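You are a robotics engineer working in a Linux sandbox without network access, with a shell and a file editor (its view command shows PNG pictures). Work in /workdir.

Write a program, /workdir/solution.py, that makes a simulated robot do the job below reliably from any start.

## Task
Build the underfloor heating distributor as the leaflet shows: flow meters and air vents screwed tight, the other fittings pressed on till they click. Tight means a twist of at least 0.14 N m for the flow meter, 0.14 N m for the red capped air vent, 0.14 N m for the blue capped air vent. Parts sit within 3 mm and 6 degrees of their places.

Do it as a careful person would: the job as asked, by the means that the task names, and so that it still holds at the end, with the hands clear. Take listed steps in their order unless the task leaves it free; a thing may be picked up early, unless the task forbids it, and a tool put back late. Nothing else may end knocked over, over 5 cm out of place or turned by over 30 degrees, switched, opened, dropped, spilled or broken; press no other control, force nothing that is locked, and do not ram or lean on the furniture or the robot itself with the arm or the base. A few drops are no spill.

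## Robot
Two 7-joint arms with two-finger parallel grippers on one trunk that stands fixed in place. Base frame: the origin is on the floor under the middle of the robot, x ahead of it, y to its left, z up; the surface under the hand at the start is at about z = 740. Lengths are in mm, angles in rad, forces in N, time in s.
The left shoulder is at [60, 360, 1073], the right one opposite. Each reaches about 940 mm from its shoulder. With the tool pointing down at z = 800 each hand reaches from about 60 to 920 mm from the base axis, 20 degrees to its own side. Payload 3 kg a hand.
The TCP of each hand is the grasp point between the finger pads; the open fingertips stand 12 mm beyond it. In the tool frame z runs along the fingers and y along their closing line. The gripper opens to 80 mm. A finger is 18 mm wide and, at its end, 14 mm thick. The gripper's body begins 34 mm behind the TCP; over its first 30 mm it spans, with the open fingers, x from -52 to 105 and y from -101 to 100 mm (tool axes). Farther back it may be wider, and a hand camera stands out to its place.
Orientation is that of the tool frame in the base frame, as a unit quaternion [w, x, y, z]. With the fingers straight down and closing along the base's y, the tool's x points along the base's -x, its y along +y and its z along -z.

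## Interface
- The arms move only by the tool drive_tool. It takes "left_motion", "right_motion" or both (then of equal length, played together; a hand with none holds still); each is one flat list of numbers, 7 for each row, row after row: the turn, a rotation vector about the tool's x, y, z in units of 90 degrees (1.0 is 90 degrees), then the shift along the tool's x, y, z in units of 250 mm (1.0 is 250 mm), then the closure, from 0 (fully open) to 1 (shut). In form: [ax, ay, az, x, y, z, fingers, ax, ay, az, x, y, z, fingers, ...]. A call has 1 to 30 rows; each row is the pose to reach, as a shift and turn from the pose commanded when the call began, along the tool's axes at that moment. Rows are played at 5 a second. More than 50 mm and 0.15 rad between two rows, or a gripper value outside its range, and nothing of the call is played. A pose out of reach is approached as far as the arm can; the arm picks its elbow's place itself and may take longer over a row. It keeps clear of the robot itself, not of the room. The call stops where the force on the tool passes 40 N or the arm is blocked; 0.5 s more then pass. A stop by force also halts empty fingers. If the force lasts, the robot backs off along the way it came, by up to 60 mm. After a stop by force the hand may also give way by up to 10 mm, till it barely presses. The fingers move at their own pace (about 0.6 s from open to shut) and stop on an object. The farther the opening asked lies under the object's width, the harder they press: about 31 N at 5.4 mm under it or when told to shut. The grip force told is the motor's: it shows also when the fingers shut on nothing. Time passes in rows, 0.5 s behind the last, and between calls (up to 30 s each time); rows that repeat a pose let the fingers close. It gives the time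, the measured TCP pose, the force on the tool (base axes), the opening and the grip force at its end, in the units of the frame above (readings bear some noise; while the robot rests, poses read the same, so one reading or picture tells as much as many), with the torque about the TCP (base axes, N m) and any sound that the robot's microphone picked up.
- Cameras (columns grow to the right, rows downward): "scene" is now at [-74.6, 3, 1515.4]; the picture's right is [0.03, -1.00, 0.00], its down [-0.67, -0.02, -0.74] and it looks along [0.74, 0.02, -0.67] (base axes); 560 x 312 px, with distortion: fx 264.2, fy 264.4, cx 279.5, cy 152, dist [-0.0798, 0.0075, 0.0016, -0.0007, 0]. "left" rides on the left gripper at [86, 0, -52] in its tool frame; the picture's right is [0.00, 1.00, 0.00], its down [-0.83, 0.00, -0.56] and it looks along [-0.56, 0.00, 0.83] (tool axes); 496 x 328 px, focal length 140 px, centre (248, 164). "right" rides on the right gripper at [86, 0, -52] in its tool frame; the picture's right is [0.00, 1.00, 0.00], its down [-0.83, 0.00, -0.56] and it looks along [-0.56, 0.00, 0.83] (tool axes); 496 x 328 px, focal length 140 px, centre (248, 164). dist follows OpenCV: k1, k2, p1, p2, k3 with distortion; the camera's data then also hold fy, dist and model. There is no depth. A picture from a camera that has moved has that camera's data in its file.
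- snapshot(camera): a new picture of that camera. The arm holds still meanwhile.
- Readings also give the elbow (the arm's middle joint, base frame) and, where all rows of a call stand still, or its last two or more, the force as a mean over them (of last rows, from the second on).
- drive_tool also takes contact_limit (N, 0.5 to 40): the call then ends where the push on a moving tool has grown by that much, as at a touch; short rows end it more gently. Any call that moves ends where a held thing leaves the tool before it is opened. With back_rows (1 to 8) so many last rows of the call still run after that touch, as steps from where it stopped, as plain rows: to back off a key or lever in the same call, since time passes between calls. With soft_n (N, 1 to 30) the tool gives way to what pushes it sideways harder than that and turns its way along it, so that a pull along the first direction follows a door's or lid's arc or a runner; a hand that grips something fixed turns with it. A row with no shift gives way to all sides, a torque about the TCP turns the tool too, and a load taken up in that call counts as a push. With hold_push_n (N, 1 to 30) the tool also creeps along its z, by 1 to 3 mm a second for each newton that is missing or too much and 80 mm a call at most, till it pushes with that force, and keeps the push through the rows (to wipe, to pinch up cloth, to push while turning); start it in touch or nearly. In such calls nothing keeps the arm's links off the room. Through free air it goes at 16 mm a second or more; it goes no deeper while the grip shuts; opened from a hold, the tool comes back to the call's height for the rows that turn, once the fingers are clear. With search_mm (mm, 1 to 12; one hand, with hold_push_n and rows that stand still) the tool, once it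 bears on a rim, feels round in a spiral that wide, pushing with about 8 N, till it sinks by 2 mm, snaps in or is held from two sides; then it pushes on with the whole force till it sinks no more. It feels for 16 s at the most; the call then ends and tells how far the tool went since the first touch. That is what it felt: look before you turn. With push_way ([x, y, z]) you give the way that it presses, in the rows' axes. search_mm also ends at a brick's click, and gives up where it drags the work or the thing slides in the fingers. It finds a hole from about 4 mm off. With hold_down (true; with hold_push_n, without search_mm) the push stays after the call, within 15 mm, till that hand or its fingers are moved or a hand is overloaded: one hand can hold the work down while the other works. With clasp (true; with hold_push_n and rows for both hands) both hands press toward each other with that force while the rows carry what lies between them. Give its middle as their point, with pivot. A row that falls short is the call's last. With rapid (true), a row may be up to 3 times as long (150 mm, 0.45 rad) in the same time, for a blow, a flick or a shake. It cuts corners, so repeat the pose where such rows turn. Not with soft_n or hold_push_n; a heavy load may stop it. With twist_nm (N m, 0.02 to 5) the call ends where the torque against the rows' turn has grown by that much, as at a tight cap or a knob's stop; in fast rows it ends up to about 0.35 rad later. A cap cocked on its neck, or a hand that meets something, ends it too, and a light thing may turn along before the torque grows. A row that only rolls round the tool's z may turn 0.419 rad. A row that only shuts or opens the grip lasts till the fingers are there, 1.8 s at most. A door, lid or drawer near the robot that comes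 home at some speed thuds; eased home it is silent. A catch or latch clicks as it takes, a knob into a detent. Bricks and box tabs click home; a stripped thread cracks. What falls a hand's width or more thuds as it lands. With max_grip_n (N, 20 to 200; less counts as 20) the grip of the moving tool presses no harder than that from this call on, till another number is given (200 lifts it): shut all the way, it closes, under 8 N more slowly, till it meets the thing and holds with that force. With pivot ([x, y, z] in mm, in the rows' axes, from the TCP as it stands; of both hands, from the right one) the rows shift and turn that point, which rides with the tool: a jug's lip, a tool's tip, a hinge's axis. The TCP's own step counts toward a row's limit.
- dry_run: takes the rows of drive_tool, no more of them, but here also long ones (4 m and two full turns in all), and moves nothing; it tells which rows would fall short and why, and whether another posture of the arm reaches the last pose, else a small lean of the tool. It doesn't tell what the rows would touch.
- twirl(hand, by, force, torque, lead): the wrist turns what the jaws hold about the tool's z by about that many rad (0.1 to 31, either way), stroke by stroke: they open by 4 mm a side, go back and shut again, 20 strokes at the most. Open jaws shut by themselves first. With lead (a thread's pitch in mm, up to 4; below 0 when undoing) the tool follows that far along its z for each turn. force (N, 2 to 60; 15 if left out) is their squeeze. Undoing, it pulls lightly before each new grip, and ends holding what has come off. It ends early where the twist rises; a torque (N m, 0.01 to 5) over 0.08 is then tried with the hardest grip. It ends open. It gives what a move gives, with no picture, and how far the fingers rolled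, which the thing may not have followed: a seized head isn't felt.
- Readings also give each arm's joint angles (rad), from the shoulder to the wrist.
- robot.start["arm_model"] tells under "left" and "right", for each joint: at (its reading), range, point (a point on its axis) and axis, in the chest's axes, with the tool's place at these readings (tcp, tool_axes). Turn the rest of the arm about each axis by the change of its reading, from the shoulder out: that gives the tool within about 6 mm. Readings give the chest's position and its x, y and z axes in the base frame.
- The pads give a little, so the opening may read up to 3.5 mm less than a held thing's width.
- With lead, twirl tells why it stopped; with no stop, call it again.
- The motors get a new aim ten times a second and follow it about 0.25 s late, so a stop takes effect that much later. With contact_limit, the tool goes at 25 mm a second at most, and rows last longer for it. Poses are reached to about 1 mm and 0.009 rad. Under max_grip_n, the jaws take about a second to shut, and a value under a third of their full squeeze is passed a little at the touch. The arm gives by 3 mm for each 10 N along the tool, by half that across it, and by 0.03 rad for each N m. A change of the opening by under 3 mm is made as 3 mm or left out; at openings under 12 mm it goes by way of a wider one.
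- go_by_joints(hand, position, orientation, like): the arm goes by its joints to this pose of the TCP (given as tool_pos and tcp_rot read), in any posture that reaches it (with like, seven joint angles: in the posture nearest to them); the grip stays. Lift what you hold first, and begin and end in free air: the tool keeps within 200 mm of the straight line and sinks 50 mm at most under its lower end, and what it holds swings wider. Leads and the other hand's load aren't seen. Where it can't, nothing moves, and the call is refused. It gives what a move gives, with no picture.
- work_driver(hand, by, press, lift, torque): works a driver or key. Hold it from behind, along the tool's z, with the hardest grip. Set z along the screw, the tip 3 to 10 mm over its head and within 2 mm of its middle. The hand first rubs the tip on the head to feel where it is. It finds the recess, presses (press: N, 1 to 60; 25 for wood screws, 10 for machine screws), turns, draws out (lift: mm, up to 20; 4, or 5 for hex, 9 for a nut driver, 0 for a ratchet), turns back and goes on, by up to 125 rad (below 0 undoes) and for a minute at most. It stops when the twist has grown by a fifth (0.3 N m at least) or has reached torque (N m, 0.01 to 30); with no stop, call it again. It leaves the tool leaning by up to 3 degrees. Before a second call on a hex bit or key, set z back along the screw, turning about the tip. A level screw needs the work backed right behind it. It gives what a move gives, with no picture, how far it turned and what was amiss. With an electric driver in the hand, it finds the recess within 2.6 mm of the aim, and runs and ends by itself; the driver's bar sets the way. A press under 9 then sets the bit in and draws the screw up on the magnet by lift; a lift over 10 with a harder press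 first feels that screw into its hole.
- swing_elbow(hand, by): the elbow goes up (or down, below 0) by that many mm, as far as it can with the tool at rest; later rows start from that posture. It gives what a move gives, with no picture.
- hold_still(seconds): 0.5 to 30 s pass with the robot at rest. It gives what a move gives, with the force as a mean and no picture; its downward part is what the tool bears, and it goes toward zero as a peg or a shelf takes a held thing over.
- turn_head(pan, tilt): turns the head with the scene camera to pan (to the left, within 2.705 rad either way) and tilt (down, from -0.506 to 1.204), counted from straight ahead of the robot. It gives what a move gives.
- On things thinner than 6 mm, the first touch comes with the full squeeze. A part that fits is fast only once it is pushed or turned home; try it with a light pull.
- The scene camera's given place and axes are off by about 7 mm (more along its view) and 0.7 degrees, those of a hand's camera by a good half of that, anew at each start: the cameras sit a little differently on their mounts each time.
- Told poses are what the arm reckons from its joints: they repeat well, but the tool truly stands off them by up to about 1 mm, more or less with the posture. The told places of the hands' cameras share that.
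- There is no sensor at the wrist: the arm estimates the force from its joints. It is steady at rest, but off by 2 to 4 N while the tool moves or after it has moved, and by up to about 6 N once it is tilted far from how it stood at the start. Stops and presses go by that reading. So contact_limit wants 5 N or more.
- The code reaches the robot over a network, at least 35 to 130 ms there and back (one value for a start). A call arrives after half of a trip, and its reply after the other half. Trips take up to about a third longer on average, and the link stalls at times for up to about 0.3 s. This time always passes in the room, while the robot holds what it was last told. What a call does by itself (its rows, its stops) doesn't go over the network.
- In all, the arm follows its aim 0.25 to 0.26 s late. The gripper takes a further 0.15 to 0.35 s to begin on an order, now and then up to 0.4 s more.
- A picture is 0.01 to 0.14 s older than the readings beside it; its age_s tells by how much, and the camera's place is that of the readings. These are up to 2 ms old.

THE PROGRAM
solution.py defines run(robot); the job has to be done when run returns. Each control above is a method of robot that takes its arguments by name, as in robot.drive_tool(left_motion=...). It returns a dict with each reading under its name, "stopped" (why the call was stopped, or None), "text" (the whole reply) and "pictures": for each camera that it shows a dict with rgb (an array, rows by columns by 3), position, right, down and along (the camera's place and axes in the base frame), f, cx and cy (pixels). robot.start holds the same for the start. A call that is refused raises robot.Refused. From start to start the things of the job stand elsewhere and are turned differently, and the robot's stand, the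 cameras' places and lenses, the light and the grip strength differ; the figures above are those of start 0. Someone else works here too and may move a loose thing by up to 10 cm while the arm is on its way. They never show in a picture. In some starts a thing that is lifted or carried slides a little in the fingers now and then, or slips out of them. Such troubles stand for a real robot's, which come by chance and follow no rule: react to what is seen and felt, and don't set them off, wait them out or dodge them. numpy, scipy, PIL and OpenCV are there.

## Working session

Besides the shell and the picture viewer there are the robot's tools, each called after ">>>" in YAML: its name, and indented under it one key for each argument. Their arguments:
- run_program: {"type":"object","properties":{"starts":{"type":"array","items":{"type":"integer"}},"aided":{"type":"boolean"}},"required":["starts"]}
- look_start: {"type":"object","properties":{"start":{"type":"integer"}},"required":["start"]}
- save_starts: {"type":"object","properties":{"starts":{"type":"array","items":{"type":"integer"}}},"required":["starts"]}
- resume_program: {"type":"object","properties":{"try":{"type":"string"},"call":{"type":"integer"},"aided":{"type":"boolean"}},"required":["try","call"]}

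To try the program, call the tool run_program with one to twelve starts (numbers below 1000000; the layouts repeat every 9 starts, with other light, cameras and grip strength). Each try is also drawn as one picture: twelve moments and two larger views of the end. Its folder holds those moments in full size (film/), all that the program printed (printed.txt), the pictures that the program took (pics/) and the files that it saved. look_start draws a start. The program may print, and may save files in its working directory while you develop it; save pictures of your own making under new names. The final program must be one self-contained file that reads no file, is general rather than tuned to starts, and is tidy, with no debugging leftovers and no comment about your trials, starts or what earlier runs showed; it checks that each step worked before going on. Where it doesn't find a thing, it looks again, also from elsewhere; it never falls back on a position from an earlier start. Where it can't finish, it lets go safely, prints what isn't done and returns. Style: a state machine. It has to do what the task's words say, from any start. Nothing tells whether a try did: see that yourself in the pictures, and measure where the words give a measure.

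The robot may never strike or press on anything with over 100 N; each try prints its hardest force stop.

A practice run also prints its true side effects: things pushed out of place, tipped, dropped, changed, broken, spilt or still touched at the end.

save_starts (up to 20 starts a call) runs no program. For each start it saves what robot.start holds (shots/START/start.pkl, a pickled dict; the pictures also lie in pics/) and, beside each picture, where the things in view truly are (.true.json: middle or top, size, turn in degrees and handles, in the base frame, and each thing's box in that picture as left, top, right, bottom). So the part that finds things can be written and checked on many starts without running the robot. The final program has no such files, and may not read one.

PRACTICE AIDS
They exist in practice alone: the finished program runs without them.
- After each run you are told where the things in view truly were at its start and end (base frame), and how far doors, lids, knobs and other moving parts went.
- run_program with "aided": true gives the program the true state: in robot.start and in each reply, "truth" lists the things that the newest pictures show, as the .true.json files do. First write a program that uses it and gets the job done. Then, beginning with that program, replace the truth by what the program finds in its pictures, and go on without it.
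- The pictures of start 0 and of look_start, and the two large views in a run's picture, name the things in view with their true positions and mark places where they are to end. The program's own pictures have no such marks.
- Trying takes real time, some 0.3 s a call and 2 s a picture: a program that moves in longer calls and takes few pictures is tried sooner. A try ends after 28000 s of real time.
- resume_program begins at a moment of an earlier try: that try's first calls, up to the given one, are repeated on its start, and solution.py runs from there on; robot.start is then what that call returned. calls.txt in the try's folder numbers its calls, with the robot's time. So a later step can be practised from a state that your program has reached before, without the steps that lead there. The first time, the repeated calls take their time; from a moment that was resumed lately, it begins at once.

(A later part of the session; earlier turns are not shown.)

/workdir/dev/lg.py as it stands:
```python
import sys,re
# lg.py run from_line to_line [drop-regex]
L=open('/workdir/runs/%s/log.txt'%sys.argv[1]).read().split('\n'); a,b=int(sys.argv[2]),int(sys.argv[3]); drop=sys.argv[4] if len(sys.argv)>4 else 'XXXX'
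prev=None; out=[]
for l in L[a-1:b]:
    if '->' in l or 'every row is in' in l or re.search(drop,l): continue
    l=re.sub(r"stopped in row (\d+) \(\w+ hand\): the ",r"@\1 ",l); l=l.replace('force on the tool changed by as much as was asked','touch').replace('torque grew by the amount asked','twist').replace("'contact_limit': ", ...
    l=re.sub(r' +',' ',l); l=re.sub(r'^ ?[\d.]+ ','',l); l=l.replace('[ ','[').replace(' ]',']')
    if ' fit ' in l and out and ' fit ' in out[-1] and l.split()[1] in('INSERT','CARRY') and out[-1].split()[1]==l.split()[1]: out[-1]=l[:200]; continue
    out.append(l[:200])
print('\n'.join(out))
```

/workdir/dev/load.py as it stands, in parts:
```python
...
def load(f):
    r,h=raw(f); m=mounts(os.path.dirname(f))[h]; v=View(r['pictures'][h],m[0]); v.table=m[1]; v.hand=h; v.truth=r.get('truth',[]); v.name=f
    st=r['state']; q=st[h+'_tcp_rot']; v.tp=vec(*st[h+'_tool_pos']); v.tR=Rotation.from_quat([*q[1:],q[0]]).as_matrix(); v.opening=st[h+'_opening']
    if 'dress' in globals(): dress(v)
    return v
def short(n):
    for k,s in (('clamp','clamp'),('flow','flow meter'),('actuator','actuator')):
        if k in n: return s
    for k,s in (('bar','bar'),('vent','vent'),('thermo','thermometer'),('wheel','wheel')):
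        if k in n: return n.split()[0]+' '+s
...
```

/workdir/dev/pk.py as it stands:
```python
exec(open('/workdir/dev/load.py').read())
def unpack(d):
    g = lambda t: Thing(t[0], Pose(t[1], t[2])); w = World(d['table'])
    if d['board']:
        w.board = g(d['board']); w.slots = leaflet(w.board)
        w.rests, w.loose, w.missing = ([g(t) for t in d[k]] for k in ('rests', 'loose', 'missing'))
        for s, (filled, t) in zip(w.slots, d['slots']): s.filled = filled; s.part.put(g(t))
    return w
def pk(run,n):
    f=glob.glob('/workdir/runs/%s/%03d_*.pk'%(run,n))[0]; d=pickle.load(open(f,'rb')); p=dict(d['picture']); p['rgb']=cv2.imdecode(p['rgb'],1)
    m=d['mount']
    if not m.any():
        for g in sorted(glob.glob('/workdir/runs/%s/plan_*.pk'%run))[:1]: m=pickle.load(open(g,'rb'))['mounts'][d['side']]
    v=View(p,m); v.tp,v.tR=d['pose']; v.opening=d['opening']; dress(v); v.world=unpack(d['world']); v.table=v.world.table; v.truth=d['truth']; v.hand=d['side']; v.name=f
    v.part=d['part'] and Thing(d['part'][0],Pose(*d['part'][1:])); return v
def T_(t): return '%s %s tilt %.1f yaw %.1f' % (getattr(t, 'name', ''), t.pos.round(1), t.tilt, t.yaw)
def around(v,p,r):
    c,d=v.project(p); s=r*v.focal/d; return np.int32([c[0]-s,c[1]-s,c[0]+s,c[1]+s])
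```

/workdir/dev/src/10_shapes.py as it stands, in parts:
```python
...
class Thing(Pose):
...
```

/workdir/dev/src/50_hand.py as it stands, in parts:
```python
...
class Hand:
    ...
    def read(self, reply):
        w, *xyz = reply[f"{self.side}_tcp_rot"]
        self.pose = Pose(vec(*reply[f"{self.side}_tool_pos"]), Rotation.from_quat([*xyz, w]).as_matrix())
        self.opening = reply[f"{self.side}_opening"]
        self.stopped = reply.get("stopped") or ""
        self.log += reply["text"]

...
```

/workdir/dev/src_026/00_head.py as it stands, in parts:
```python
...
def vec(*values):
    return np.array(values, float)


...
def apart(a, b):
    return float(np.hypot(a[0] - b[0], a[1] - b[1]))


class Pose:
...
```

>>> run_program:
  starts: [11,12,13,14,15,16,17,18,19]
  aided: true

```text
start 11: the program ran to its end; ended at 1529 s after 686 calls; force stops 0; side effects: none; picture: runs/027_start11/film.png
truly, at the start (base frame, mm): red banded manifold bar middle [930.0, 258.0, 778.0], turned -90.0 degrees; blue banded manifold bar middle [930.0, -267.0, 778.0], turned -90.0 degrees; bar clamp middle [560.0, 254.0, 747.0], turned -105.0 degrees; bar clamp middle [564.0, 328.0, 747.0], turned -60.0 degrees; bar clamp middle [689.0, -292.0, 747.0], turned -74.0 degrees; bar clamp middle [631.0, -473.0, 747.0], turned -113.0 degrees; flow meter middle [835.0, 139.0, 769.0], turned -78.0 degrees; flow meter middle [849.0, 243.0, 769.0], turned -121.0 degrees; flow meter middle [848.0, 378.0, 769.0], turned -58.0 degrees; valve actuator middle [828.0, -186.0, 765.0], turned -123.0 degrees; valve actuator middle [738.0, -198.0, 765.0], turned -87.0 degrees; valve actuator middle [858.0, -429.0, 765.0], turned -69.0 degrees; red capped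 air vent middle [755.0, 197.0, 764.0], turned -126.0 degrees; blue capped air vent middle [650.0, -234.0, 764.0], turned -88.0 degrees; red dial thermometer middle [801.0, 320.0, 751.0], turned -81.0 degrees; blue dial thermometer middle [795.0, -263.0, 751.0], turned -126.0 degrees
truly, at the end (base frame, mm): red banded manifold bar middle [806.0, -2.0, 820.0], turned -90.0 degrees; blue banded manifold bar middle [710.0, -1.0, 792.0], turned -90.0 degrees; bar clamp middle [806.0, 63.0, 848.0], turned -90.0 degrees; bar clamp middle [710.0, 63.0, 820.0], turned -90.0 degrees; bar clamp middle [710.0, -113.0, 820.0], turned -90.0 degrees; bar clamp middle [806.0, -113.0, 848.0], turned -90.0 degrees; flow meter middle [806.0, -26.0, 870.0], turned -84.0 degrees; flow meter middle [806.0, -74.0, 870.0], turned -119.0 degrees; flow meter middle [806.0, 22.0, 870.0], turned -82.0 degrees; valve actuator middle [710.0, -25.0, 838.0], turned -130.0 degrees; valve actuator middle [710.0, -73.0, 838.0], turned -123.0 degrees; valve actuator middle [710.0, 23.0, 838.0], turned -97.0 degrees; red capped air vent middle [806.0, -156.0, 865.0], turned -90.0 degrees; blue capped air vent middle [710.0, -155.0, 837.0], turned -85.0 degrees; red dial thermometer middle [806.0, 99.0, 853.0], turned -119.0 degrees; blue dial thermometer middle [710.0, 101.0, 823.0], turned -101.0 degrees
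The red thermometer stands too high.
The distributor is built.
robot 1529 s, real 1368 s, 686 calls, 154 pictures

start 12: the program ran to its end; ended at 172 s after 89 calls; force stops 0; side effects: none; picture: runs/027_start12/film.png
truly, at the start (base frame, mm): red banded manifold bar middle [930.0, 358.0, 778.0], turned -90.0 degrees; blue banded manifold bar middle [930.0, -167.0, 778.0], turned -90.0 degrees; bar clamp middle [603.0, 346.0, 747.0], turned -96.0 degrees; bar clamp middle [620.0, 509.0, 747.0], turned -128.0 degrees; bar clamp middle [670.0, -271.0, 747.0], turned -117.0 degrees; bar clamp middle [586.0, -233.0, 747.0], turned -111.0 degrees; flow meter middle [779.0, 283.0, 769.0], turned -128.0 degrees; flow meter middle [859.0, 424.0, 769.0], turned -93.0 degrees; flow meter middle [857.0, 493.0, 769.0], turned -92.0 degrees; valve actuator middle [824.0, -140.0, 765.0], turned -105.0 degrees; valve actuator middle [764.0, -112.0, 765.0], turned -85.0 degrees; valve actuator middle [833.0, -207.0, 765.0], turned -116.0 degrees; red capped air vent middle [822.0, 215.0, 764.0], turned -112.0 degrees; blue capped air vent middle [692.0, -182.0, 764.0], turned -65.0 degrees; red dial thermometer middle [700.0, 392.0, 751.0], turned -84.0 degrees; blue dial thermometer middle [758.0, -223.0, 751.0], turned -123.0 degrees
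truly, at the end (base frame, mm): red banded manifold bar middle [930.0, 358.0, 778.0], turned -90.0 degrees; blue banded manifold bar middle [930.0, -167.0, 778.0], turned -90.0 degrees; bar clamp middle [603.0, 346.0, 747.0], turned -96.0 degrees; bar clamp middle [620.0, 509.0, 747.0], turned -128.0 degrees; bar clamp middle [670.0, -271.0, 747.0], turned -117.0 degrees; bar clamp middle [586.0, -233.0, 747.0], turned -111.0 degrees; flow meter middle [582.0, 255.0, 769.0], turned -132.0 degrees; flow meter middle [859.0, 424.0, 769.0], turned -93.0 degrees; flow meter middle [857.0, 493.0, 769.0], turned -92.0 degrees; valve actuator middle [584.0, -45.0, 765.0], turned -100.0 degrees; valve actuator middle [764.0, -112.0, 765.0], turned -85.0 degrees; valve actuator middle [584.0, -134.0, 765.0], turned -122.0 degrees; red capped air vent middle [586.0, 163.0, 764.0], turned -53.0 degrees; blue capped air vent middle [692.0, -182.0, 764.0], turned -65.0 degrees; red dial thermometer middle [700.0, 392.0, 751.0], turned -84.0 degrees; blue dial thermometer middle [758.0, -223.0, 751.0], turned -123.0 degrees
Giving up: no way to take the blue bar to its place.
Not fitted: blue bar, red bar, clamp, clamp, clamp, clamp, flow meter, flow meter, flow meter, actuator, actuator, actuator, blue vent, red vent, red thermometer, blue thermometer, red wheel, blue wheel.
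robot 172 s, real 169 s, 89 calls, 32 pictures

start 13: the program ran to its end; ended at 2103 s after 916 calls; force stops 2, the hardest at 44 N; side effects: none; picture: runs/027_start13/film.png
truly, at the start (base frame, mm): red banded manifold bar middle [930.0, 259.0, 778.0], turned -90.0 degrees; blue banded manifold bar middle [930.0, -266.0, 778.0], turned -90.0 degrees; bar clamp middle [693.0, 241.0, 747.0], turned -122.0 degrees; bar clamp middle [655.0, 434.0, 747.0], turned -52.0 degrees; bar clamp middle [579.0, -348.0, 747.0], turned -97.0 degrees; bar clamp middle [749.0, -493.0, 747.0], turned -92.0 degrees; flow meter middle [774.0, 130.0, 769.0], turned -94.0 degrees; flow meter middle [799.0, 227.0, 769.0], turned -103.0 degrees; flow meter middle [836.0, 350.0, 769.0], turned -71.0 degrees; valve actuator middle [775.0, -258.0, 765.0], turned -103.0 degrees; valve actuator middle [839.0, -257.0, 765.0], turned -92.0 degrees; valve actuator middle [860.0, -363.0, 765.0], turned -75.0 degrees; red capped air vent middle [717.0, 169.0, 764.0], turned -60.0 degrees; blue capped air vent middle [753.0, -177.0, 764.0], turned -114.0 degrees; red dial thermometer middle [705.0, 305.0, 751.0], turned -86.0 degrees; blue dial thermometer middle [698.0, -322.0, 751.0], turned -120.0 degrees
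truly, at the end (base frame, mm): red banded manifold bar middle [806.0, -1.0, 820.0], turned -90.0 degrees; blue banded manifold bar middle [710.0, -1.0, 792.0], turned -90.0 degrees; bar clamp middle [806.0, 63.0, 848.0], turned -90.0 degrees; bar clamp middle [710.0, 63.0, 820.0], turned -90.0 degrees; bar clamp middle [806.0, -113.0, 848.0], turned -90.0 degrees; bar clamp middle [710.0, -113.0, 820.0], turned -90.0 degrees; flow meter middle [806.0, -73.0, 870.0], turned -160.0 degrees; flow meter middle [806.0, -25.0, 870.0], turned -130.0 degrees; flow meter middle [806.0, 23.0, 870.0], turned -64.0 degrees; valve actuator middle [710.0, -73.0, 838.0], turned -102.0 degrees; valve actuator middle [710.0, -25.0, 838.0], turned -90.0 degrees; valve actuator middle [710.0, 23.0, 838.0], turned -124.0 degrees; red capped air vent middle [805.0, -155.0, 865.0], turned -52.0 degrees; blue capped air vent middle [710.0, -155.0, 837.0], turned -116.0 degrees; red dial thermometer middle [807.0, 101.0, 851.0], turned -99.0 degrees; blue dial thermometer middle [583.0, -265.0, 751.0], turned -118.0 degrees
INSERT: the clamp is not to be made out between the fingers
INSERT: the clamp is not to be made out between the fingers
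CARRY: the clamp is not to be made out between the fingers
CARRY: the blue thermometer slipped out of the fingers
solution.py:913: UserWarning: Gimbal lock detected. Setting third angle to zero since it is not possible to uniquely determine all angles.
  starts, goals = (tool_angles(rots) for rots in (picks.rot[g], places.rot[row]))
PICK: the blue thermometer has been moved
PICK: the blue thermometer has been moved
PICK: the blue thermometer has been moved
PICK: the blue thermometer has been moved
PICK: the blue thermometer has been moved
PICK: the blue thermometer has been moved
PICK: the blue thermometer has been moved
Giving up: too many tries have failed.
Not fitted: blue thermometer, red wheel, blue wheel.
robot 2103 s, real 1864 s, 916 calls, 199 pictures

start 14: the program ran to its end; ended at 1253 s after 571 calls; force stops 0; side effects: none; picture: runs/027_start14/film.png
truly, at the start (base frame, mm): red banded manifold bar middle [930.0, 259.0, 778.0], turned -90.0 degrees; blue banded manifold bar middle [930.0, -266.0, 778.0], turned -90.0 degrees; bar clamp middle [742.0, 325.0, 747.0], turned -109.0 degrees; bar clamp middle [566.0, 419.0, 747.0], turned -61.0 degrees; bar clamp middle [783.0, -399.0, 747.0], turned -89.0 degrees; bar clamp middle [701.0, -395.0, 747.0], turned -80.0 degrees; flow meter middle [789.0, 253.0, 769.0], turned -107.0 degrees; flow meter middle [730.0, 264.0, 769.0], turned -115.0 degrees; flow meter middle [844.0, 387.0, 769.0], turned -98.0 degrees; valve actuator middle [825.0, -208.0, 765.0], turned -83.0 degrees; valve actuator middle [856.0, -295.0, 765.0], turned -77.0 degrees; valve actuator middle [849.0, -357.0, 765.0], turned -98.0 degrees; red capped air vent middle [770.0, 170.0, 764.0],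 turned -123.0 degrees; blue capped air vent middle [702.0, -276.0, 764.0], turned -104.0 degrees; red dial thermometer middle [824.0, 323.0, 751.0], turned -114.0 degrees; blue dial thermometer middle [639.0, -331.0, 751.0], turned -110.0 degrees
truly, at the end (base frame, mm): red banded manifold bar middle [806.0, -2.0, 820.0], turned -90.0 degrees; blue banded manifold bar middle [710.0, -2.0, 792.0], turned -90.0 degrees; bar clamp middle [710.0, 63.0, 820.0], turned -90.0 degrees; bar clamp middle [806.0, 63.0, 848.0], turned -90.0 degrees; bar clamp middle [806.0, -113.0, 848.0], turned -90.0 degrees; bar clamp middle [710.0, -113.0, 820.0], turned -90.0 degrees; flow meter middle [806.0, -26.0, 870.0], turned -99.0 degrees; flow meter middle [806.0, -74.0, 870.0], turned -118.0 degrees; flow meter middle [806.0, 22.0, 870.0], turned -98.0 degrees; valve actuator middle [710.0, -74.0, 838.0], turned -106.0 degrees; valve actuator middle [710.0, -26.0, 838.0], turned -73.0 degrees; valve actuator middle [710.0, 22.0, 838.0], turned -123.0 degrees; red capped air vent middle [806.0, -156.0, 865.0], turned -124.0 degrees; blue capped air vent middle [709.0, -156.0, 837.0], turned -94.0 degrees; red dial thermometer middle [805.0, 104.0, 855.0], turned -149.0 degrees; blue dial thermometer middle [639.0, -331.0, 751.0], turned -110.0 degrees
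CHECK: the red thermometer is not in its place
Giving up: the red thermometer is nowhere to be seen.
Not fitted: red thermometer, blue thermometer, red wheel, blue wheel.
robot 1253 s, real 1142 s, 571 calls, 136 pictures

start 15: the program ran to its end; ended at 614 s after 300 calls; force stops 0; side effects: none; picture: runs/027_start15/film.png
truly, at the start (base frame, mm): red banded manifold bar middle [930.0, 258.0, 778.0], turned -90.0 degrees; blue banded manifold bar middle [930.0, -267.0, 778.0], turned -90.0 degrees; bar clamp middle [764.0, 291.0, 747.0], turned -62.0 degrees; bar clamp middle [582.0, 432.0, 747.0], turned -127.0 degrees; bar clamp middle [580.0, -295.0, 747.0], turned -69.0 degrees; bar clamp middle [578.0, -406.0, 747.0], turned -124.0 degrees; flow meter middle [767.0, 219.0, 769.0], turned -110.0 degrees; flow meter middle [858.0, 240.0, 769.0], turned -117.0 degrees; flow meter middle [834.0, 345.0, 769.0], turned -95.0 degrees; valve actuator middle [845.0, -200.0, 765.0], turned -102.0 degrees; valve actuator middle [851.0, -265.0, 765.0], turned -65.0 degrees; valve actuator middle [845.0, -428.0, 765.0], turned -97.0 degrees; red capped air vent middle [638.0, 108.0, 764.0], turned -112.0 degrees; blue capped air vent middle [686.0, -231.0, 764.0], turned -82.0 degrees; red dial thermometer middle [683.0, 310.0, 751.0], turned -118.0 degrees; blue dial thermometer middle [801.0, -346.0, 751.0], turned -85.0 degrees
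truly, at the end (base frame, mm): red banded manifold bar middle [806.0, -3.0, 820.0], turned -90.0 degrees; blue banded manifold bar middle [710.0, -1.0, 792.0], turned -90.0 degrees; bar clamp middle [764.0, 291.0, 747.0], turned -62.0 degrees; bar clamp middle [804.0, 49.0, 850.0], turned 90.0 degrees; bar clamp middle [806.0, -113.0, 848.0], turned -90.0 degrees; bar clamp middle [710.0, -113.0, 820.0], turned -90.0 degrees; flow meter middle [767.0, 219.0, 769.0], turned -110.0 degrees; flow meter middle [582.0, 185.0, 769.0], turned -120.0 degrees; flow meter middle [834.0, 345.0, 769.0], turned -95.0 degrees; valve actuator middle [845.0, -200.0, 765.0], turned -102.0 degrees; valve actuator middle [583.0, -206.0, 765.0], turned -67.0 degrees; valve actuator middle [845.0, -428.0, 765.0], turned -97.0 degrees; red capped air vent middle [638.0, 108.0, 764.0], turned -112.0 degrees; blue capped air vent middle [686.0, -231.0, 764.0], turned -82.0 degrees; red dial thermometer middle [683.0, 310.0, 751.0], turned -118.0 degrees; blue dial thermometer middle [801.0, -346.0, 751.0], turned -85.0 degrees
CARRY: the clamp is not to be made out between the fingers
INSERT: the clamp is not to be made out between the fingers
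CHECK: the clamp is not in its place
Giving up: the clamp is nowhere to be seen.
Not fitted: clamp, clamp, flow meter, flow meter, flow meter, actuator, actuator, actuator, blue vent, red vent, red thermometer, blue thermometer, red wheel, blue wheel.
robot 614 s, real 576 s, 300 calls, 98 pictures

start 16: the program ran to its end; ended at 1607 s after 765 calls; force stops 1, the hardest at 40 N; side effects: none; picture: runs/027_start16/film.png
truly, at the start (base frame, mm): red banded manifold bar middle [930.0, 259.0, 778.0], turned -90.0 degrees; blue banded manifold bar middle [930.0, -266.0, 778.0], turned -90.0 degrees; bar clamp middle [678.0, 255.0, 747.0], turned -105.0 degrees; bar clamp middle [560.0, 316.0, 747.0], turned -100.0 degrees; bar clamp middle [664.0, -356.0, 747.0], turned -87.0 degrees; bar clamp middle [692.0, -463.0, 747.0], turned -107.0 degrees; flow meter middle [785.0, 198.0, 769.0], turned -87.0 degrees; flow meter middle [839.0, 266.0, 769.0], turned -88.0 degrees; flow meter middle [837.0, 430.0, 769.0], turned -113.0 degrees; valve actuator middle [832.0, -166.0, 765.0], turned -94.0 degrees; valve actuator middle [732.0, -239.0, 765.0], turned -126.0 degrees; valve actuator middle [844.0, -259.0, 765.0], turned -117.0 degrees; red capped air vent middle [726.0, 188.0, 764.0], turned -121.0 degrees; blue capped air vent middle [662.0, -228.0, 764.0], turned -115.0 degrees; red dial thermometer middle [781.0, 317.0, 751.0], turned -105.0 degrees; blue dial thermometer middle [777.0, -330.0, 751.0], turned -106.0 degrees
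truly, at the end (base frame, mm): red banded manifold bar middle [806.0, -2.0, 820.0], turned -90.0 degrees; blue banded manifold bar middle [710.0, -1.0, 792.0], turned -90.0 degrees; bar clamp middle [806.0, 63.0, 848.0], turned -90.0 degrees; bar clamp middle [710.0, 63.0, 820.0], turned -90.0 degrees; bar clamp middle [806.0, -113.0, 848.0], turned -90.0 degrees; bar clamp middle [710.0, -113.0, 820.0], turned -90.0 degrees; flow meter middle [806.0, -26.0, 870.0], turned -44.0 degrees; flow meter middle [806.0, -74.0, 870.0], turned -92.0 degrees; flow meter middle [806.0, 22.0, 870.0], turned -113.0 degrees; valve actuator middle [710.0, -24.0, 838.0], turned -111.0 degrees; valve actuator middle [710.0, -72.0, 838.0], turned -122.0 degrees; valve actuator middle [710.0, 24.0, 838.0], turned -110.0 degrees; red capped air vent middle [806.0, -156.0, 865.0], turned -115.0 degrees; blue capped air vent middle [710.0, -154.0, 837.0], turned -98.0 degrees; red dial thermometer middle [807.0, 103.0, 855.0], turned -137.0 degrees; blue dial thermometer middle [777.0, -330.0, 751.0], turned -106.0 degrees
The red thermometer stands too high.
INSERT: the red thermometer does not go into its place
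The red thermometer stands too high.
The red thermometer stands too high.
The red thermometer stands too high.
The red thermometer stands too high.
The red thermometer stands too high.
The red thermometer stands too high.
The red thermometer stands too high.
CHECK: the red thermometer is not in its place
Giving up: the red thermometer is nowhere to be seen.
Not fitted: red thermometer, blue thermometer, red wheel, blue wheel.
robot 1607 s, real 1484 s, 765 calls, 175 pictures

start 17: the program ran to its end; ended at 1333 s after 599 calls; force stops 0; side effects: none; picture: runs/027_start17/film.png
truly, at the start (base frame, mm): red banded manifold bar middle [930.0, 259.0, 778.0], turned -90.0 degrees; blue banded manifold bar middle [930.0, -266.0, 778.0], turned -90.0 degrees; bar clamp middle [569.0, 225.0, 747.0], turned -102.0 degrees; bar clamp middle [817.0, 460.0, 747.0], turned -93.0 degrees; bar clamp middle [568.0, -323.0, 747.0], turned -70.0 degrees; bar clamp middle [653.0, -423.0, 747.0], turned -96.0 degrees; flow meter middle [818.0, 161.0, 769.0], turned -94.0 degrees; flow meter middle [835.0, 232.0, 769.0], turned -86.0 degrees; flow meter middle [847.0, 401.0, 769.0], turned -98.0 degrees; valve actuator middle [787.0, -183.0, 765.0], turned -91.0 degrees; valve actuator middle [815.0, -255.0, 765.0], turned -72.0 degrees; valve actuator middle [837.0, -432.0, 765.0], turned -69.0 degrees; red capped air vent middle [734.0, 199.0, 764.0], turned -97.0 degrees; blue capped air vent middle [693.0, -243.0, 764.0], turned -90.0 degrees; red dial thermometer middle [853.0, 289.0, 751.0], turned -61.0 degrees; blue dial thermometer middle [772.0, -330.0, 751.0], turned -102.0 degrees
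truly, at the end (base frame, mm): red banded manifold bar middle [806.0, -1.0, 820.0], turned -90.0 degrees; blue banded manifold bar middle [710.0, -1.0, 792.0], turned -90.0 degrees; bar clamp middle [806.0, 63.0, 848.0], turned -90.0 degrees; bar clamp middle [710.0, 63.0, 820.0], turned -90.0 degrees; bar clamp middle [806.0, -113.0, 848.0], turned -90.0 degrees; bar clamp middle [710.0, -113.0, 820.0], turned -90.0 degrees; flow meter middle [806.0, -25.0, 870.0], turned -96.0 degrees; flow meter middle [806.0, -73.0, 870.0], turned -87.0 degrees; flow meter middle [806.0, 23.0, 870.0], turned -98.0 degrees; valve actuator middle [710.0, -24.0, 838.0], turned -89.0 degrees; valve actuator middle [710.0, -72.0, 838.0], turned -77.0 degrees; valve actuator middle [710.0, 24.0, 838.0], turned -101.0 degrees; red capped air vent middle [805.0, -155.0, 865.0], turned -101.0 degrees; blue capped air vent middle [710.0, -154.0, 837.0], turned -76.0 degrees; red dial thermometer middle [806.0, 103.0, 854.0], turned -93.0 degrees; blue dial thermometer middle [772.0, -330.0, 751.0], turned -102.0 degrees
CHECK: the red thermometer is not in its place
Giving up: the red thermometer is nowhere to be seen.
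Not fitted: red thermometer, blue thermometer, red wheel, blue wheel.
robot 1333 s, real 1185 s, 599 calls, 145 pictures

start 18: the program ran to its end; ended at 319 s after 160 calls; force stops 1, the hardest at 40 N; side effects: none; picture: runs/027_start18/film.png
truly, at the start (base frame, mm): red banded manifold bar middle [930.0, 259.0, 778.0], turned -90.0 degrees; blue banded manifold bar middle [930.0, -266.0, 778.0], turned -90.0 degrees; bar clamp middle [566.0, 288.0, 747.0], turned -123.0 degrees; bar clamp middle [606.0, 342.0, 747.0], turned -94.0 degrees; bar clamp middle [598.0, -376.0, 747.0], turned -52.0 degrees; bar clamp middle [744.0, -387.0, 747.0], turned -95.0 degrees; flow meter middle [729.0, 215.0, 769.0], turned -76.0 degrees; flow meter middle [835.0, 234.0, 769.0], turned -120.0 degrees; flow meter middle [856.0, 338.0, 769.0], turned -126.0 degrees; valve actuator middle [847.0, -238.0, 765.0], turned -81.0 degrees; valve actuator middle [747.0, -205.0, 765.0], turned -112.0 degrees; valve actuator middle [857.0, -347.0, 765.0], turned -60.0 degrees; red capped air vent middle [764.0, 161.0, 764.0], turned -65.0 degrees; blue capped air vent middle [833.0, -166.0, 764.0], turned -117.0 degrees; red dial thermometer middle [729.0, 292.0, 751.0], turned -97.0 degrees; blue dial thermometer middle [735.0, -289.0, 751.0], turned -63.0 degrees
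truly, at the end (base frame, mm): red banded manifold bar middle [811.0, 36.0, 848.0], turned -85.0 degrees; blue banded manifold bar middle [710.0, -1.0, 792.0], turned -90.0 degrees; bar clamp middle [566.0, 288.0, 747.0], turned -123.0 degrees; bar clamp middle [606.0, 342.0, 747.0], turned -94.0 degrees; bar clamp middle [598.0, -376.0, 747.0], turned -52.0 degrees; bar clamp middle [744.0, -387.0, 747.0], turned -95.0 degrees; flow meter middle [729.0, 215.0, 769.0], turned -76.0 degrees; flow meter middle [582.0, 35.0, 769.0], turned -120.0 degrees; flow meter middle [856.0, 338.0, 769.0], turned -126.0 degrees; valve actuator middle [583.0, -265.0, 765.0], turned -77.0 degrees; valve actuator middle [747.0, -205.0, 765.0], turned -112.0 degrees; valve actuator middle [857.0, -347.0, 765.0], turned -60.0 degrees; red capped air vent middle [584.0, 124.0, 764.0], turned -64.0 degrees; blue capped air vent middle [583.0, -174.0, 764.0], turned -120.0 degrees; red dial thermometer middle [729.0, 292.0, 751.0], turned -97.0 degrees; blue dial thermometer middle [735.0, -289.0, 751.0], turned -63.0 degrees
CARRY: the red bar slipped out of the fingers
Giving up: the red bar is nowhere to be seen.
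Not fitted: red bar, clamp, clamp, clamp, clamp, flow meter, flow meter, flow meter, actuator, actuator, actuator, blue vent, red vent, red thermometer, blue thermometer, red wheel, blue wheel.
robot 319 s, real 294 s, 160 calls, 60 pictures

start 19: the program ran to its end; ended at 1365 s after 621 calls; force stops 0; side effects: none; picture: runs/027_start19/film.png
truly, at the start (base frame, mm): red banded manifold bar middle [930.0, 258.0, 778.0], turned -90.0 degrees; blue banded manifold bar middle [930.0, -267.0, 778.0], turned -90.0 degrees; bar clamp middle [681.0, 322.0, 747.0], turned -118.0 degrees; bar clamp middle [687.0, 383.0, 747.0], turned -119.0 degrees; bar clamp middle [598.0, -257.0, 747.0], turned -86.0 degrees; bar clamp middle [596.0, -377.0, 747.0], turned -115.0 degrees; flow meter middle [724.0, 259.0, 769.0], turned -112.0 degrees; flow meter middle [860.0, 299.0, 769.0], turned -88.0 degrees; flow meter middle [841.0, 362.0, 769.0], turned -109.0 degrees; valve actuator middle [754.0, -202.0, 765.0], turned -108.0 degrees; valve actuator middle [839.0, -314.0, 765.0], turned -112.0 degrees; valve actuator middle [843.0, -381.0, 765.0], turned -66.0 degrees; red capped air vent middle [841.0, 179.0, 764.0], turned -54.0 degrees; blue capped air vent middle [676.0, -242.0, 764.0], turned -112.0 degrees; red dial thermometer middle [759.0, 330.0, 751.0], turned -90.0 degrees; blue dial thermometer middle [664.0, -300.0, 751.0], turned -83.0 degrees
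truly, at the end (base frame, mm): red banded manifold bar middle [806.0, -2.0, 820.0], turned -90.0 degrees; blue banded manifold bar middle [710.0, -1.0, 792.0], turned -90.0 degrees; bar clamp middle [806.0, 63.0, 848.0], turned -90.0 degrees; bar clamp middle [710.0, 63.0, 820.0], turned -90.0 degrees; bar clamp middle [710.0, -113.0, 820.0], turned -90.0 degrees; bar clamp middle [806.0, -113.0, 848.0], turned -90.0 degrees; flow meter middle [806.0, -25.0, 870.0], turned -107.0 degrees; flow meter middle [806.0, -73.0, 870.0], turned -83.0 degrees; flow meter middle [806.0, 23.0, 870.0], turned -112.0 degrees; valve actuator middle [710.0, 23.0, 838.0], turned 111.0 degrees; valve actuator middle [710.0, -25.0, 838.0], turned -111.0 degrees; valve actuator middle [710.0, -73.0, 838.0], turned -46.0 degrees; red capped air vent middle [805.0, -155.0, 865.0], turned -55.0 degrees; blue capped air vent middle [709.0, -155.0, 837.0], turned -113.0 degrees; red dial thermometer middle [806.0, 101.0, 851.0], turned -115.0 degrees; blue dial thermometer middle [711.0, 101.0, 824.0], turned -63.0 degrees
The distributor is built.
robot 1365 s, real 1253 s, 621 calls, 142 pictures
```

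```bash
cd /workdir/dev
for r in 11 14 17 19; do echo "== $r"; n=$(grep -n "MOVE.*red thermometer.*slot" ../runs/027_start$r/log.txt | head -1 | cut -d: -f1); python3 lg.py 027_start$r $n $((n+75)) "PICK" | awk '/MOVE/{c++} c<2' | cut -c1-175 | head -28; done
```

```text
== 11
c561 PLAN MOVE left red thermometer [801.2 320.6 739.3] tilt 0.0 yaw -78.0 pick [800.5 321.1 757.7][-33. 15. -0.] place [806.3 101.7 857.7][-75. 15. 0.] slot score 6.6
c562 AIM drive l 18 [763.7 90.2 880.3] [-75. 15.3 0.] o 59.5 F [0.7, 0.9, 0.3] Tz 0.07 
c563 AIM look 123 red dial therm [801.0, 320.0] z740.0 tilt 0 yaw -81.0
c564 AIM drive l 5 [804.6 101.3 880.2] [-75.1 14.8 0.2] o 59.5 F [2.5, -0.1, -0.6] Tz 0.14 
c565 AIM look 124 red dial therm [801.0, 320.0] z740.0 tilt 0 yaw -81.0
c565 AIM fit red bar [807.3 -23.6 807.3] tilt 0.0 yaw 0.0 moved [0.7 1.5 0.] n 112 share 0.80 2
c571 CARRY drive l 13 [807.5 102.4 881.4] [-74.9 14.9 -0.] o 33.0 F [1.2, 0.5, -1.2] Tz 0.08 
c572 CARRY look 127 red dial therm [807.0, 102.0] z864.0 tilt 0 yaw -123.0
c572 CARRY fit red thermometer [806.8 104.8 865.2] tilt 3.7 yaw -120.0 moved [-0.4 1.5 1.4] n 92 share 0.45 1
c573 INSERT drive l 14 {cl8.0} [807.6 99.3 865.2] [-74.7 11.4 0.] o 33.0 F [0.8, 0.2, 0.9] Tz 0.04 ['@8 touch']
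c573 INSERT rise 9.8 off [-0.5 0.3] tries 16
c574 INSERT drive l 3 {cl8} [807.9 99. 868.4] [-74.7 11.4 0.] o 33.0 F [2.5, 0.6, -0.9] Tz -0.08 
c575 INSERT drive l 13 {cl8.0} [810.6 98.5 866.2] [-75.2 10.9 0.1] o 33.0 F [1.7, -0.4, 1.0] Tz 0.0 ['@8 touch']
c575 INSERT rise 10.8 off [2.5 -0.5] tries 15
c576 INSERT drive l 2 {cl8} [809.8 98.6 868.3] [-75.2 10.9 0.1] o 33.0 F [2.5, 0.2, -1.4] Tz -0.05 
c577 INSERT drive l 13 {cl8.0} [807.4 100.5 865.3] [-75.2 11.3 -0.2] o 33.0 F [-2.8, 1.3, 1.5] Tz 0.02 ['@8 touch']
c577 INSERT rise 9.9 off [-0.7 1.5] tries 14
c578 INSERT drive l 3 {cl8} [809.6 100.8 868.4] [-75.2 11.4 0.1] o 33.0 F [1.2, -0.3, -0.4] Tz -0.04 
c579 INSERT drive l 13 {cl8.0} [807.4 100.4 863.4] [-74.6 11.3 -0.5] o 33.0 F [1.8, 1.6, -0.6] Tz 0.09 ['@10 touch']
c579 INSERT rise 8.0 off [-0.7 1.4] tries 13
c580 INSERT drive l 5 {cl8} [807.2 100.3 868.3] [-74.6 11.3 -0.5] o 33.0 F [1.0, 0.6, -2.2] Tz -0.08 
c581 INSERT drive l 13 {cl8.0} [806.7 99. 863.6] [-75.3 10.9 0.2] o 32.6 F [2.2, 1.6, 0.3] Tz 0.11 ['@9 touch']
c581 INSERT rise 8.2 off [-1.4 0.] tries 12
c582 INSERT drive l 4 {cl8} [806.9 98.8 868.5] [-75.3 11. 0.2] o 32.6 F [2.7, 0.4, -1.3] Tz -0.06 
c583 INSERT drive l 13 {cl8.0} [806.9 97.8 863.3] [-74.7 11.4 0.] o 32.6 F [1.8, 0.7, 0.5] Tz 0.13 ['@9 touch']
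c583 INSERT rise 7.9 off [-1.2 -1.2] tries 11
c584 PRESS drive l 17 {cl28} [807.2 97.8 860.9] [-74.7 11.4 0.] o 32.6 F [-0.5, 0.9, 3.1] Tz 0.14 ['@15 touch']
c585 PRESS drive l 17 {cl36} [807.2 98.1 858.7] [-74.7 11.5 0.] o 32.6 F [-0.1, 1.0, 4.1] Tz 0.17 ['@14 touch']
== 14
c516 PLAN MOVE left red thermometer [823. 323.6 739.7] tilt 0.0 yaw 101.9 pick [822.4 324.3 758.1][-48.1 15. 0.] place [806.1 100.7 858.1][-75. 15. -0.] slot score 6.6
c517 AIM drive l 19 [763.3 89.3 878.8] [-75. 14.9 -0.2] o 59.8 F [-0.5, 1.0, -1.5] Tz -0.07 
c518 AIM look 114 red dial therm [824.0, 323.0] z740.0 tilt 0 yaw -114.0
c519 AIM drive l 5 [805.1 100.7 881.] [-75.1 14.9 -0.2] o 59.8 F [0.2, 0.2, -0.4] Tz 0.05 
c520 AIM look 115 red dial therm [824.0, 323.0] z740.0 tilt 0 yaw -114.0
c520 AIM fit red bar [806.2 -25.1 807.7] tilt 0.0 yaw -0.0 moved [-0. 1.1 0.] n 113 share 0.81 2
c526 CARRY drive l 13 [804.9 101.9 883.7] [-75.3 14.9 0.] o 32.6 F [0.2, 0.8, -2.3] Tz -0.04 
c527 CARRY look 118 red dial therm [805.0, 100.0] z865.0 tilt 0 yaw -142.0
c527 CARRY fit red thermometer [805.9 98. 862.3] tilt 4.9 yaw 74.6 moved [0.6 -2.3 -2.] n 85 share 0.62 1
c528 INSERT drive l 14 {cl8.0} [804.8 107.3 866.4] [-74.8 19.8 0.1] o 32.6 F [-0.3, 2.2, -2.5] Tz 0.0 ['@12 touch']
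c528 INSERT rise 5.8 off [-0. 0.7] tries 16
c529 PRESS drive l 17 {cl28} [805. 107.4 859.4] [-74.9 20.1 0.3] o 32.0 F [-0.3, 1.1, -0.2] Tz 0.04 ['@17 touch']
c530 PRESS drive l 17 {cl36} [805.1 107.5 859.4] [-74.8 20.4 0.1] o 32.0 F [-3.0, 1.8, 2.4] Tz 0.04 ['@16 touch']
c530 PRESS rise -1.2
c531 INSERT drive l 12 {cl8} [805. 107.5 859.7] [-74.8 20.1 0.] o 32.0 F [-1.1, 0.7, -5.2] Tz -0.03 ['@6 touch']
c531 INSERT rise -0.9 off [0.2 0.9] tries 16
c532 RELEASE drive l 2 [806.1 107.7 860.9] [-75. 20.4 0.3] o 42.2 F [0.7, 0.3, -1.6] Tz -0.04 
c533 RELEASE drive l 4 [806.1 107.8 893.5] [-75. 20.4 0.3] o 42.2 F [-0.5, -0.9, -1.1] Tz 0.14 
c534 CHECK look 119 red dial therm [805.0, 104.0] z838.0 tilt 20 yaw -149.0
c534 CHECK fit red thermometer [806.3 100.9 836.6] tilt 0.0 yaw -0.0 moved [0. 0. -3.1] n 82 share 0.29 1
c535 CHECK drive l 5 [762.6 89. 892.7] [-74.8 15.2 0.] o 42.2 F [0.0, 1.3, -2.6] Tz -0.03 
c536 CHECK look 120 red dial therm [805.0, 104.0] z838.0 tilt 20 yaw -149.0
c537 CHECK drive l 5 [806.5 100.8 892.5] [-75.2 15.1 -0.2] o 42.2 F [-1.2, 0.6, -1.0] Tz -0.07 
c538 CHECK look 121 red dial therm [805.0, 104.0] z838.0 tilt 20 yaw -149.0
c538 CHECK fit red thermometer [806.3 100.9 841.6] tilt 0.0 yaw -0.0 moved [0. 0. 1.9] n 170 share 0.22 2
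c538 CHECK fit red thermometer [806.3 100.9 843.1] tilt 0.0 yaw -0.0 moved [0. 0. -1.6] n 170 share 0.28 2
c538 CHECK fit red thermometer [806.3 100.9 849.1] tilt 0.0 yaw -0.0 moved [0. 0. -0.6] n 163 share 0.16 2
c538 CHECK TROUBLE
== 17
c544 PLAN MOVE left red thermometer [584.7 334.7 740.] tilt 0.0 yaw 45.2 pick [583.9 335.6 758.3][-44.8 20. 0.] place [806.5 100.9 858.3][-75.1 20. 0.] slot score 5.6
c545 AIM drive l 19 [762.1 88.8 879.7] [-75.3 20. 0.1] o 59.9 F [-1.2, -0.4, 0.1] Tz 0.15 
c546 AIM look 123 red dial therm [585.0, 336.0] z740.0 tilt 0 yaw -65.0
c547 AIM drive l 5 [806.9 101.8 882.4] [-75.2 20. 0.] o 59.9 F [-1.0, -0.1, 0.2] Tz 0.19 
c548 AIM look 124 red dial therm [585.0, 336.0] z740.0 tilt 0 yaw -65.0
c548 AIM fit red bar [806.2 -25.7 808.] tilt 0.0 yaw -0.1 moved [-0.4 0.6 0.] n 114 share 0.82 2
c554 CARRY drive l 17 [804.9 102.4 883.8] [-75.2 19.9 -0.1] o 32.4 F [-2.7, -0.7, -1.6] Tz 0.24 
c555 CARRY look 127 red dial therm [805.0, 102.0] z866.0 tilt 0 yaw -95.0
c555 CARRY fit red thermometer [805.9 98.5 862.5] tilt 7.3 yaw 14.8 moved [0.3 -1.1 -1.1] n 81 share 0.64 1
c556 INSERT drive l 15 {cl8.0} [805. 106.3 866.3] [-75.2 27.5 -0.] o 32.4 F [-2.1, 0.4, 0.8] Tz 0.24 ['@12 touch']
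c556 INSERT rise 5.7 off [0.3 -0.5] tries 16
c557 PRESS drive l 17 {cl28} [804.9 105. 861.2] [-75.5 27.4 -0.] o 32.2 F [-4.8, -0.1, 4.2] Tz 0.28 ['@17 touch']
c558 PRESS drive l 17 {cl36} [805. 105.4 860.1] [-75.5 27.7 0.3] o 32.1 F [-6.2, -0.2, 4.2] Tz 0.31 ['@16 touch']
c558 PRESS rise -0.5
c559 INSERT drive l 12 {cl8} [805.1 105.3 860.5] [-75.5 27.5 0.2] o 32.1 F [-3.0, -1.1, -3.3] Tz 0.27 ['@7 touch']
c559 INSERT rise -0.1 off [0.4 -1.5] tries 16
c560 RELEASE drive l 2 [806.2 105.6 861.5] [-75.4 28. 0.1] o 42.1 F [-2.2, -1.8, -0.8] Tz 0.39 
c561 RELEASE drive l 4 [805.5 105.4 894.5] [-75.5 28.1 0.1] o 42.1 F [-1.8, 0.1, -1.6] Tz 0.21 
c562 CHECK look 128 red dial therm [806.0, 103.0] z838.0 tilt 13 yaw -93.0
c562 CHECK fit red thermometer [806.4 100.3 837.4] tilt 0.0 yaw -0.1 moved [0. 0. -2.7] n 79 share 0.46 1
c563 CHECK drive l 5 [763.3 89.6 893.2] [-75. 19.9 0.5] o 42.1 F [-1.3, -0.8, -0.6] Tz 0.09 
c564 CHECK look 129 red dial therm [806.0, 103.0] z838.0 tilt 13 yaw -93.0
c565 CHECK drive l 5 [806.6 100.8 893.5] [-74.8 19.7 -0.2] o 42.1 F [-1.8, 0.4, -0.6] Tz 0.02 
c566 CHECK look 130 red dial therm [806.0, 103.0] z838.0 tilt 13 yaw -93.0
c566 CHECK fit red thermometer [806.4 100.3 837.8] tilt 0.0 yaw -0.1 moved [0. 0. -2.2] n 165 share 0.24 2
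c566 CHECK fit red thermometer [806.4 100.3 843.9] tilt 0.0 yaw -0.1 moved [0. 0. -1.2] n 162 share 0.23 2
c566 CHECK fit red thermometer [806.4 100.3 848.5] tilt 0.0 yaw -0.1 moved [0. 0. -1.5] n 169 share 0.09 2
c566 CHECK TROUBLE
== 19
c518 PLAN MOVE left red thermometer [758.4 328.9 739.7] tilt 0.0 yaw 52.5 pick [757.8 329.6 758.1][-52.5 15. 0.] place [805.5 99.7 858.1][-75.1 15. 0.] slot score 6.5
c519 AIM drive l 19 [761.8 87.6 879.7] [-74.9 15.1 -0.] o 59.9 F [-1.4, 1.8, -1.4] Tz 0.08 
c520 AIM look 116 red dial therm [759.0, 330.0] z740.0 tilt 0 yaw -90.0
c521 AIM drive l 5 [805.8 99.8 881.1] [-75.5 14.7 -0.1] o 59.9 F [-1.0, 0.0, -1.4] Tz 0.06 
c522 AIM look 117 red dial therm [759.0, 330.0] z740.0 tilt 0 yaw -90.0
c522 AIM fit red bar [804.7 -25.3 807.7] tilt 0.0 yaw -0.1 moved [-0.8 1.9 0.] n 113 share 0.81 2
c528 CARRY drive l 14 [803.8 101. 881.7] [-75.1 14.7 0.1] o 32.6 F [-1.7, -0.5, -1.0] Tz 0.1 
c529 CARRY look 120 red dial therm [804.0, 101.0] z864.0 tilt 0 yaw -113.0
c529 CARRY fit red thermometer [804.5 98.7 862.4] tilt 1.4 yaw 29.9 moved [0.2 -0.8 -0.6] n 88 share 0.56 1
c530 INSERT drive l 14 {cl8.0} [805.2 101.6 864.5] [-75.5 15.2 -0.1] o 32.6 F [-0.4, -0.3, -0.4] Tz 0.25 ['@11 touch']
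c530 INSERT rise 6.5 off [0.5 0.2] tries 16
c531 PRESS drive l 17 {cl28} [805.8 101.5 858.] [-75.6 15.6 0.3] o 32.6 F [-1.2, 0.6, -0.2] Tz 0.09 ['heard: snap', '@17 touch']
c531 PRESS rise -0.0
c532 RELEASE drive l 2 [804.9 100.6 858.] [-75.5 15.1 -0.1] o 42.5 F [-1.0, 0.2, -0.2] Tz 0.13 
c533 RELEASE drive l 4 [804.8 100.8 892.7] [-75.5 15.1 -0.1] o 42.5 F [-1.6, 0.5, 0.2] Tz -0.09 
c534 CHECK look 121 red dial therm [806.0, 101.0] z840.0 tilt 0 yaw -115.0
c534 CHECK fit red thermometer [804.9 100.7 840.2] tilt 0.0 yaw -0.1 moved [0. 0. 0.5] n 82 share 0.72 1
c535 PLAN drive l 16 [449.4 478.1 949.5] [0.1 0.1 -0.2] o 79.9 F [-1.6, 0.5, -2.7] Tz 0.02 
```

```bash
cd /workdir/dev; cat > t19.py <<'EOF'
exec(open('/workdir/dev/pk.py').read())
import collections
S=collections.defaultdict(list)
for d in sorted(glob.glob('/workdir/runs/%s*'%sys.argv[1])):
    run=os.path.basename(d)
    for f in sorted(glob.glob(d+'/*_carry.pk')):
        n=int(os.path.basename(f)[:3]); r=pickle.load(open(f,'rb')); p=Thing(r['part'][0],Pose(*r['part'][1:]))
        T=[t for t in r['truth'] if short(t['name'])==p.name and apart(t['centre'],p.middle)<40]
        if not T: continue
        t=min(T,key=lambda t:apart(t['centre'],p.middle)); e=vec(*t['centre'])-p.middle
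        S[p.name.split()[-1]].append((run[-2:],n,e.round(1),t['tilt']))
for k,v in S.items():
    E=np.array([x[2] for x in v]); m=np.median(E,0)
    print(k,len(v),'median',m,'mad',np.median(abs(E-m),0),'tilts',collections.Counter(x[3] for x in v))
    for x in v:
        if np.linalg.norm(x[2]-m)>2.5 or x[3]>1: print('    ',x)
EOF
python3 t19.py 027
cat > rises.py <<'EOF'
import re,sys,glob,collections
S=collections.defaultdict(list)
for f in sorted(sum((glob.glob('/workdir/runs/%s*/log.txt'%a) for a in sys.argv[1:]),[])):
    cur=None
    for l in open(f):
        m=re.search(r'MOVE (\w+) (.*?) \[',l)
        if m:
            cur=[]
            if 'ASIDE' not in l: S[m.group(2).split()[-1]].append(cur)
        m=re.search(r"INSERT +rise (\S+)",l)
        if m: cur.append(m.group(1))
for k,v in S.items(): print(k,' | '.join(' '.join(c[:9])+('..%d'%len(c) if len(c)>9 else '') for c in v))
EOF
python3 rises.py 027
```

```text
bar 15 median [ 0.2 -0.2  0.2] mad [0.3 0.8 4. ] tilts Counter({1: 9, 0: 3, 5: 1, 3: 1, 2: 1})
     ('11', 31, array([ 0.1, -2.4, -8.3]), 1)
     ('11', 40, array([ 0.4, -1. ,  7.2]), 5)
     ('13', 43, array([-0.3, -0. , -3.8]), 1)
     ('14', 37, array([-0.2, -0.2, -2.9]), 1)
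     ('15', 37, array([-0.2,  2.1,  3.1]), 1)
     ('16', 34, array([ 1.2, -2.4, -2.4]), 0)
     ('16', 43, array([-0.1,  0.5,  6.2]), 3)
     ('17', 46, array([ 0.4,  1.2, -4.3]), 1)
     ('18', 37, array([ 0.4, -1.1,  5. ]), 2)
     ('19', 31, array([0.5, 0.4, 5.5]), 0)
     ('19', 40, array([0.6, 1.2, 4.7]), 0)
clamp 32 median [-0.2  -0.05  0.1 ] mad [0.55 0.45 0.3 ] tilts Counter({0: 27, 1: 4, 2: 1})
     ('11', 58, array([-0. ,  0. , -3.9]), 0)
     ('13', 63, array([ 1. ,  0.1, -1.8]), 2)
     ('15', 69, array([-3.7, -0.6,  0.6]), 0)
     ('19', 46, array([-1. ,  0.8, -2.5]), 1)
meter 18 median [0.15 0.25 0.4 ] mad [0.4  0.65 0.45] tilts Counter({0: 17, 1: 1})
actuator 18 median [0.35 0.35 0.6 ] mad [0.35 0.2  0.35] tilts Counter({0: 15, 1: 3})
vent 12 median [0.2  0.35 0.45] mad [0.25 0.55 0.15] tilts Counter({0: 10, 1: 2})
thermometer 9 median [-0.3  0.7 -0.3] mad [0.3 0.5 0.6] tilts Counter({0: 8, 1: 1})
     ('13', 141, array([-0.5,  1.6, -9.1]), 0)
bar -0.4 | 0.1 | -0.2 | -0.6 | -0.6 | 0.1 | 0.5 | -0.1 | -0.4 | 30.0 30.9 0.0 | 5.5 24.0 0.1 | 19.9 32.1 -0.2 | 0.5 |  | -0.5 | 27.6 -0.0
clamp 2.1 | 6.3 6.5 6.4 6.5 6.1 6.1 6.1 -1.4 | 1.5 | 5.9 5.8 5.5 4.1 3.6 3.4 3.0 | 5.5 5.3 4.0 3.2 2.2 2.0 0.9 0.2 0.1..13 | 5.5 5.2 3.2 2.1 1.5 0.9 2.3 0.7 0.2..13 | 4.8 4.4 4.2 4.2 3.8 2.2 1.6 1.0 | 6.1 3.6 | 2.0 |  | 5.3 3.9 3.5 3.0 2.6 2.4 2.0 2.1 | 1.8 | 1.8 | 1.8 | 1.9 | 4.1 | 17.0 9.8 9.7 9.8 8.1 3.1 |  | 4.9 -0.2 -0.6 -0.9 -1.4 -1.9 -2.9 -3.0 11.0 | 16.8 16.9 16.7 15.9 16.4 15.9 15.6 15.7 15.6..14 | 5.7 -1.2 | 2.1 | 7.1 8.6 7.4 2.3 | 4.4 4.0 | 2.1 | 1.6 | 2.1 | 2.0 | 4.4 | 6.6 4.4 | 2.5 | 2.6
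meter 5.8 | 5.7 | 8.6 9.0 5.6 | 4.8 | 5.7 | 5.7 | 5.7 | 5.8 | 5.6 | 7.7 5.1 | 5.5 | 5.9 | 5.6 | 5.8 | 5.4 | 5.7 | 5.3 | 5.4
actuator 1.7 | 1.4 | 1.5 | 1.7 | 1.6 | 9.9 10.2 9.6 9.6 9.9 9.6 10.1 9.9 9.4..11 | 1.6 | 1.5 | 0.9 | 9.2 7.0 7.0 1.9 |  | 1.5 | 2.0 | 1.5 | 1.7 | 1.7 | 1.5 | 1.1 | 1.5
vent 4.9 | 5.0 | 4.3 | 4.5 | 7.8 8.4 8.0 7.2 9.5 4.5 | 7.0 9.0 9.0 7.9 4.8 | 4.6 | 6.6 7.8 8.2 7.1 4.6 | 4.8 | 6.6 7.8 8.9 5.1 | 7.3 7.2 4.7 | 7.3 8.1 7.8 4.7
thermometer 9.8 10.8 9.9 8.0 8.2 7.9 3.4 8.1 | 6.1 | 3.3 |  |  |  |  |  |  |  |  | 5.8 -0.9 | 10.9 10.7 10.4 8.1 7.5 4.5 10.5 10.6 10.7..24 | 6.4 -1.8 3.8 3.7 4.5 4.1 5.3 5.8 3.5..10 | 5.7 -0.1 | 6.5 | 6.2
wheel 8.7 8.6 8.7 8.6 8.6 -0.1 | 8.5 10.0 9.8 10.0 1.7 | 7.0 1.3 | 10.7 10.7 10.5 10.5 10.6 10.6 10.5 10.5 10.3..11
```

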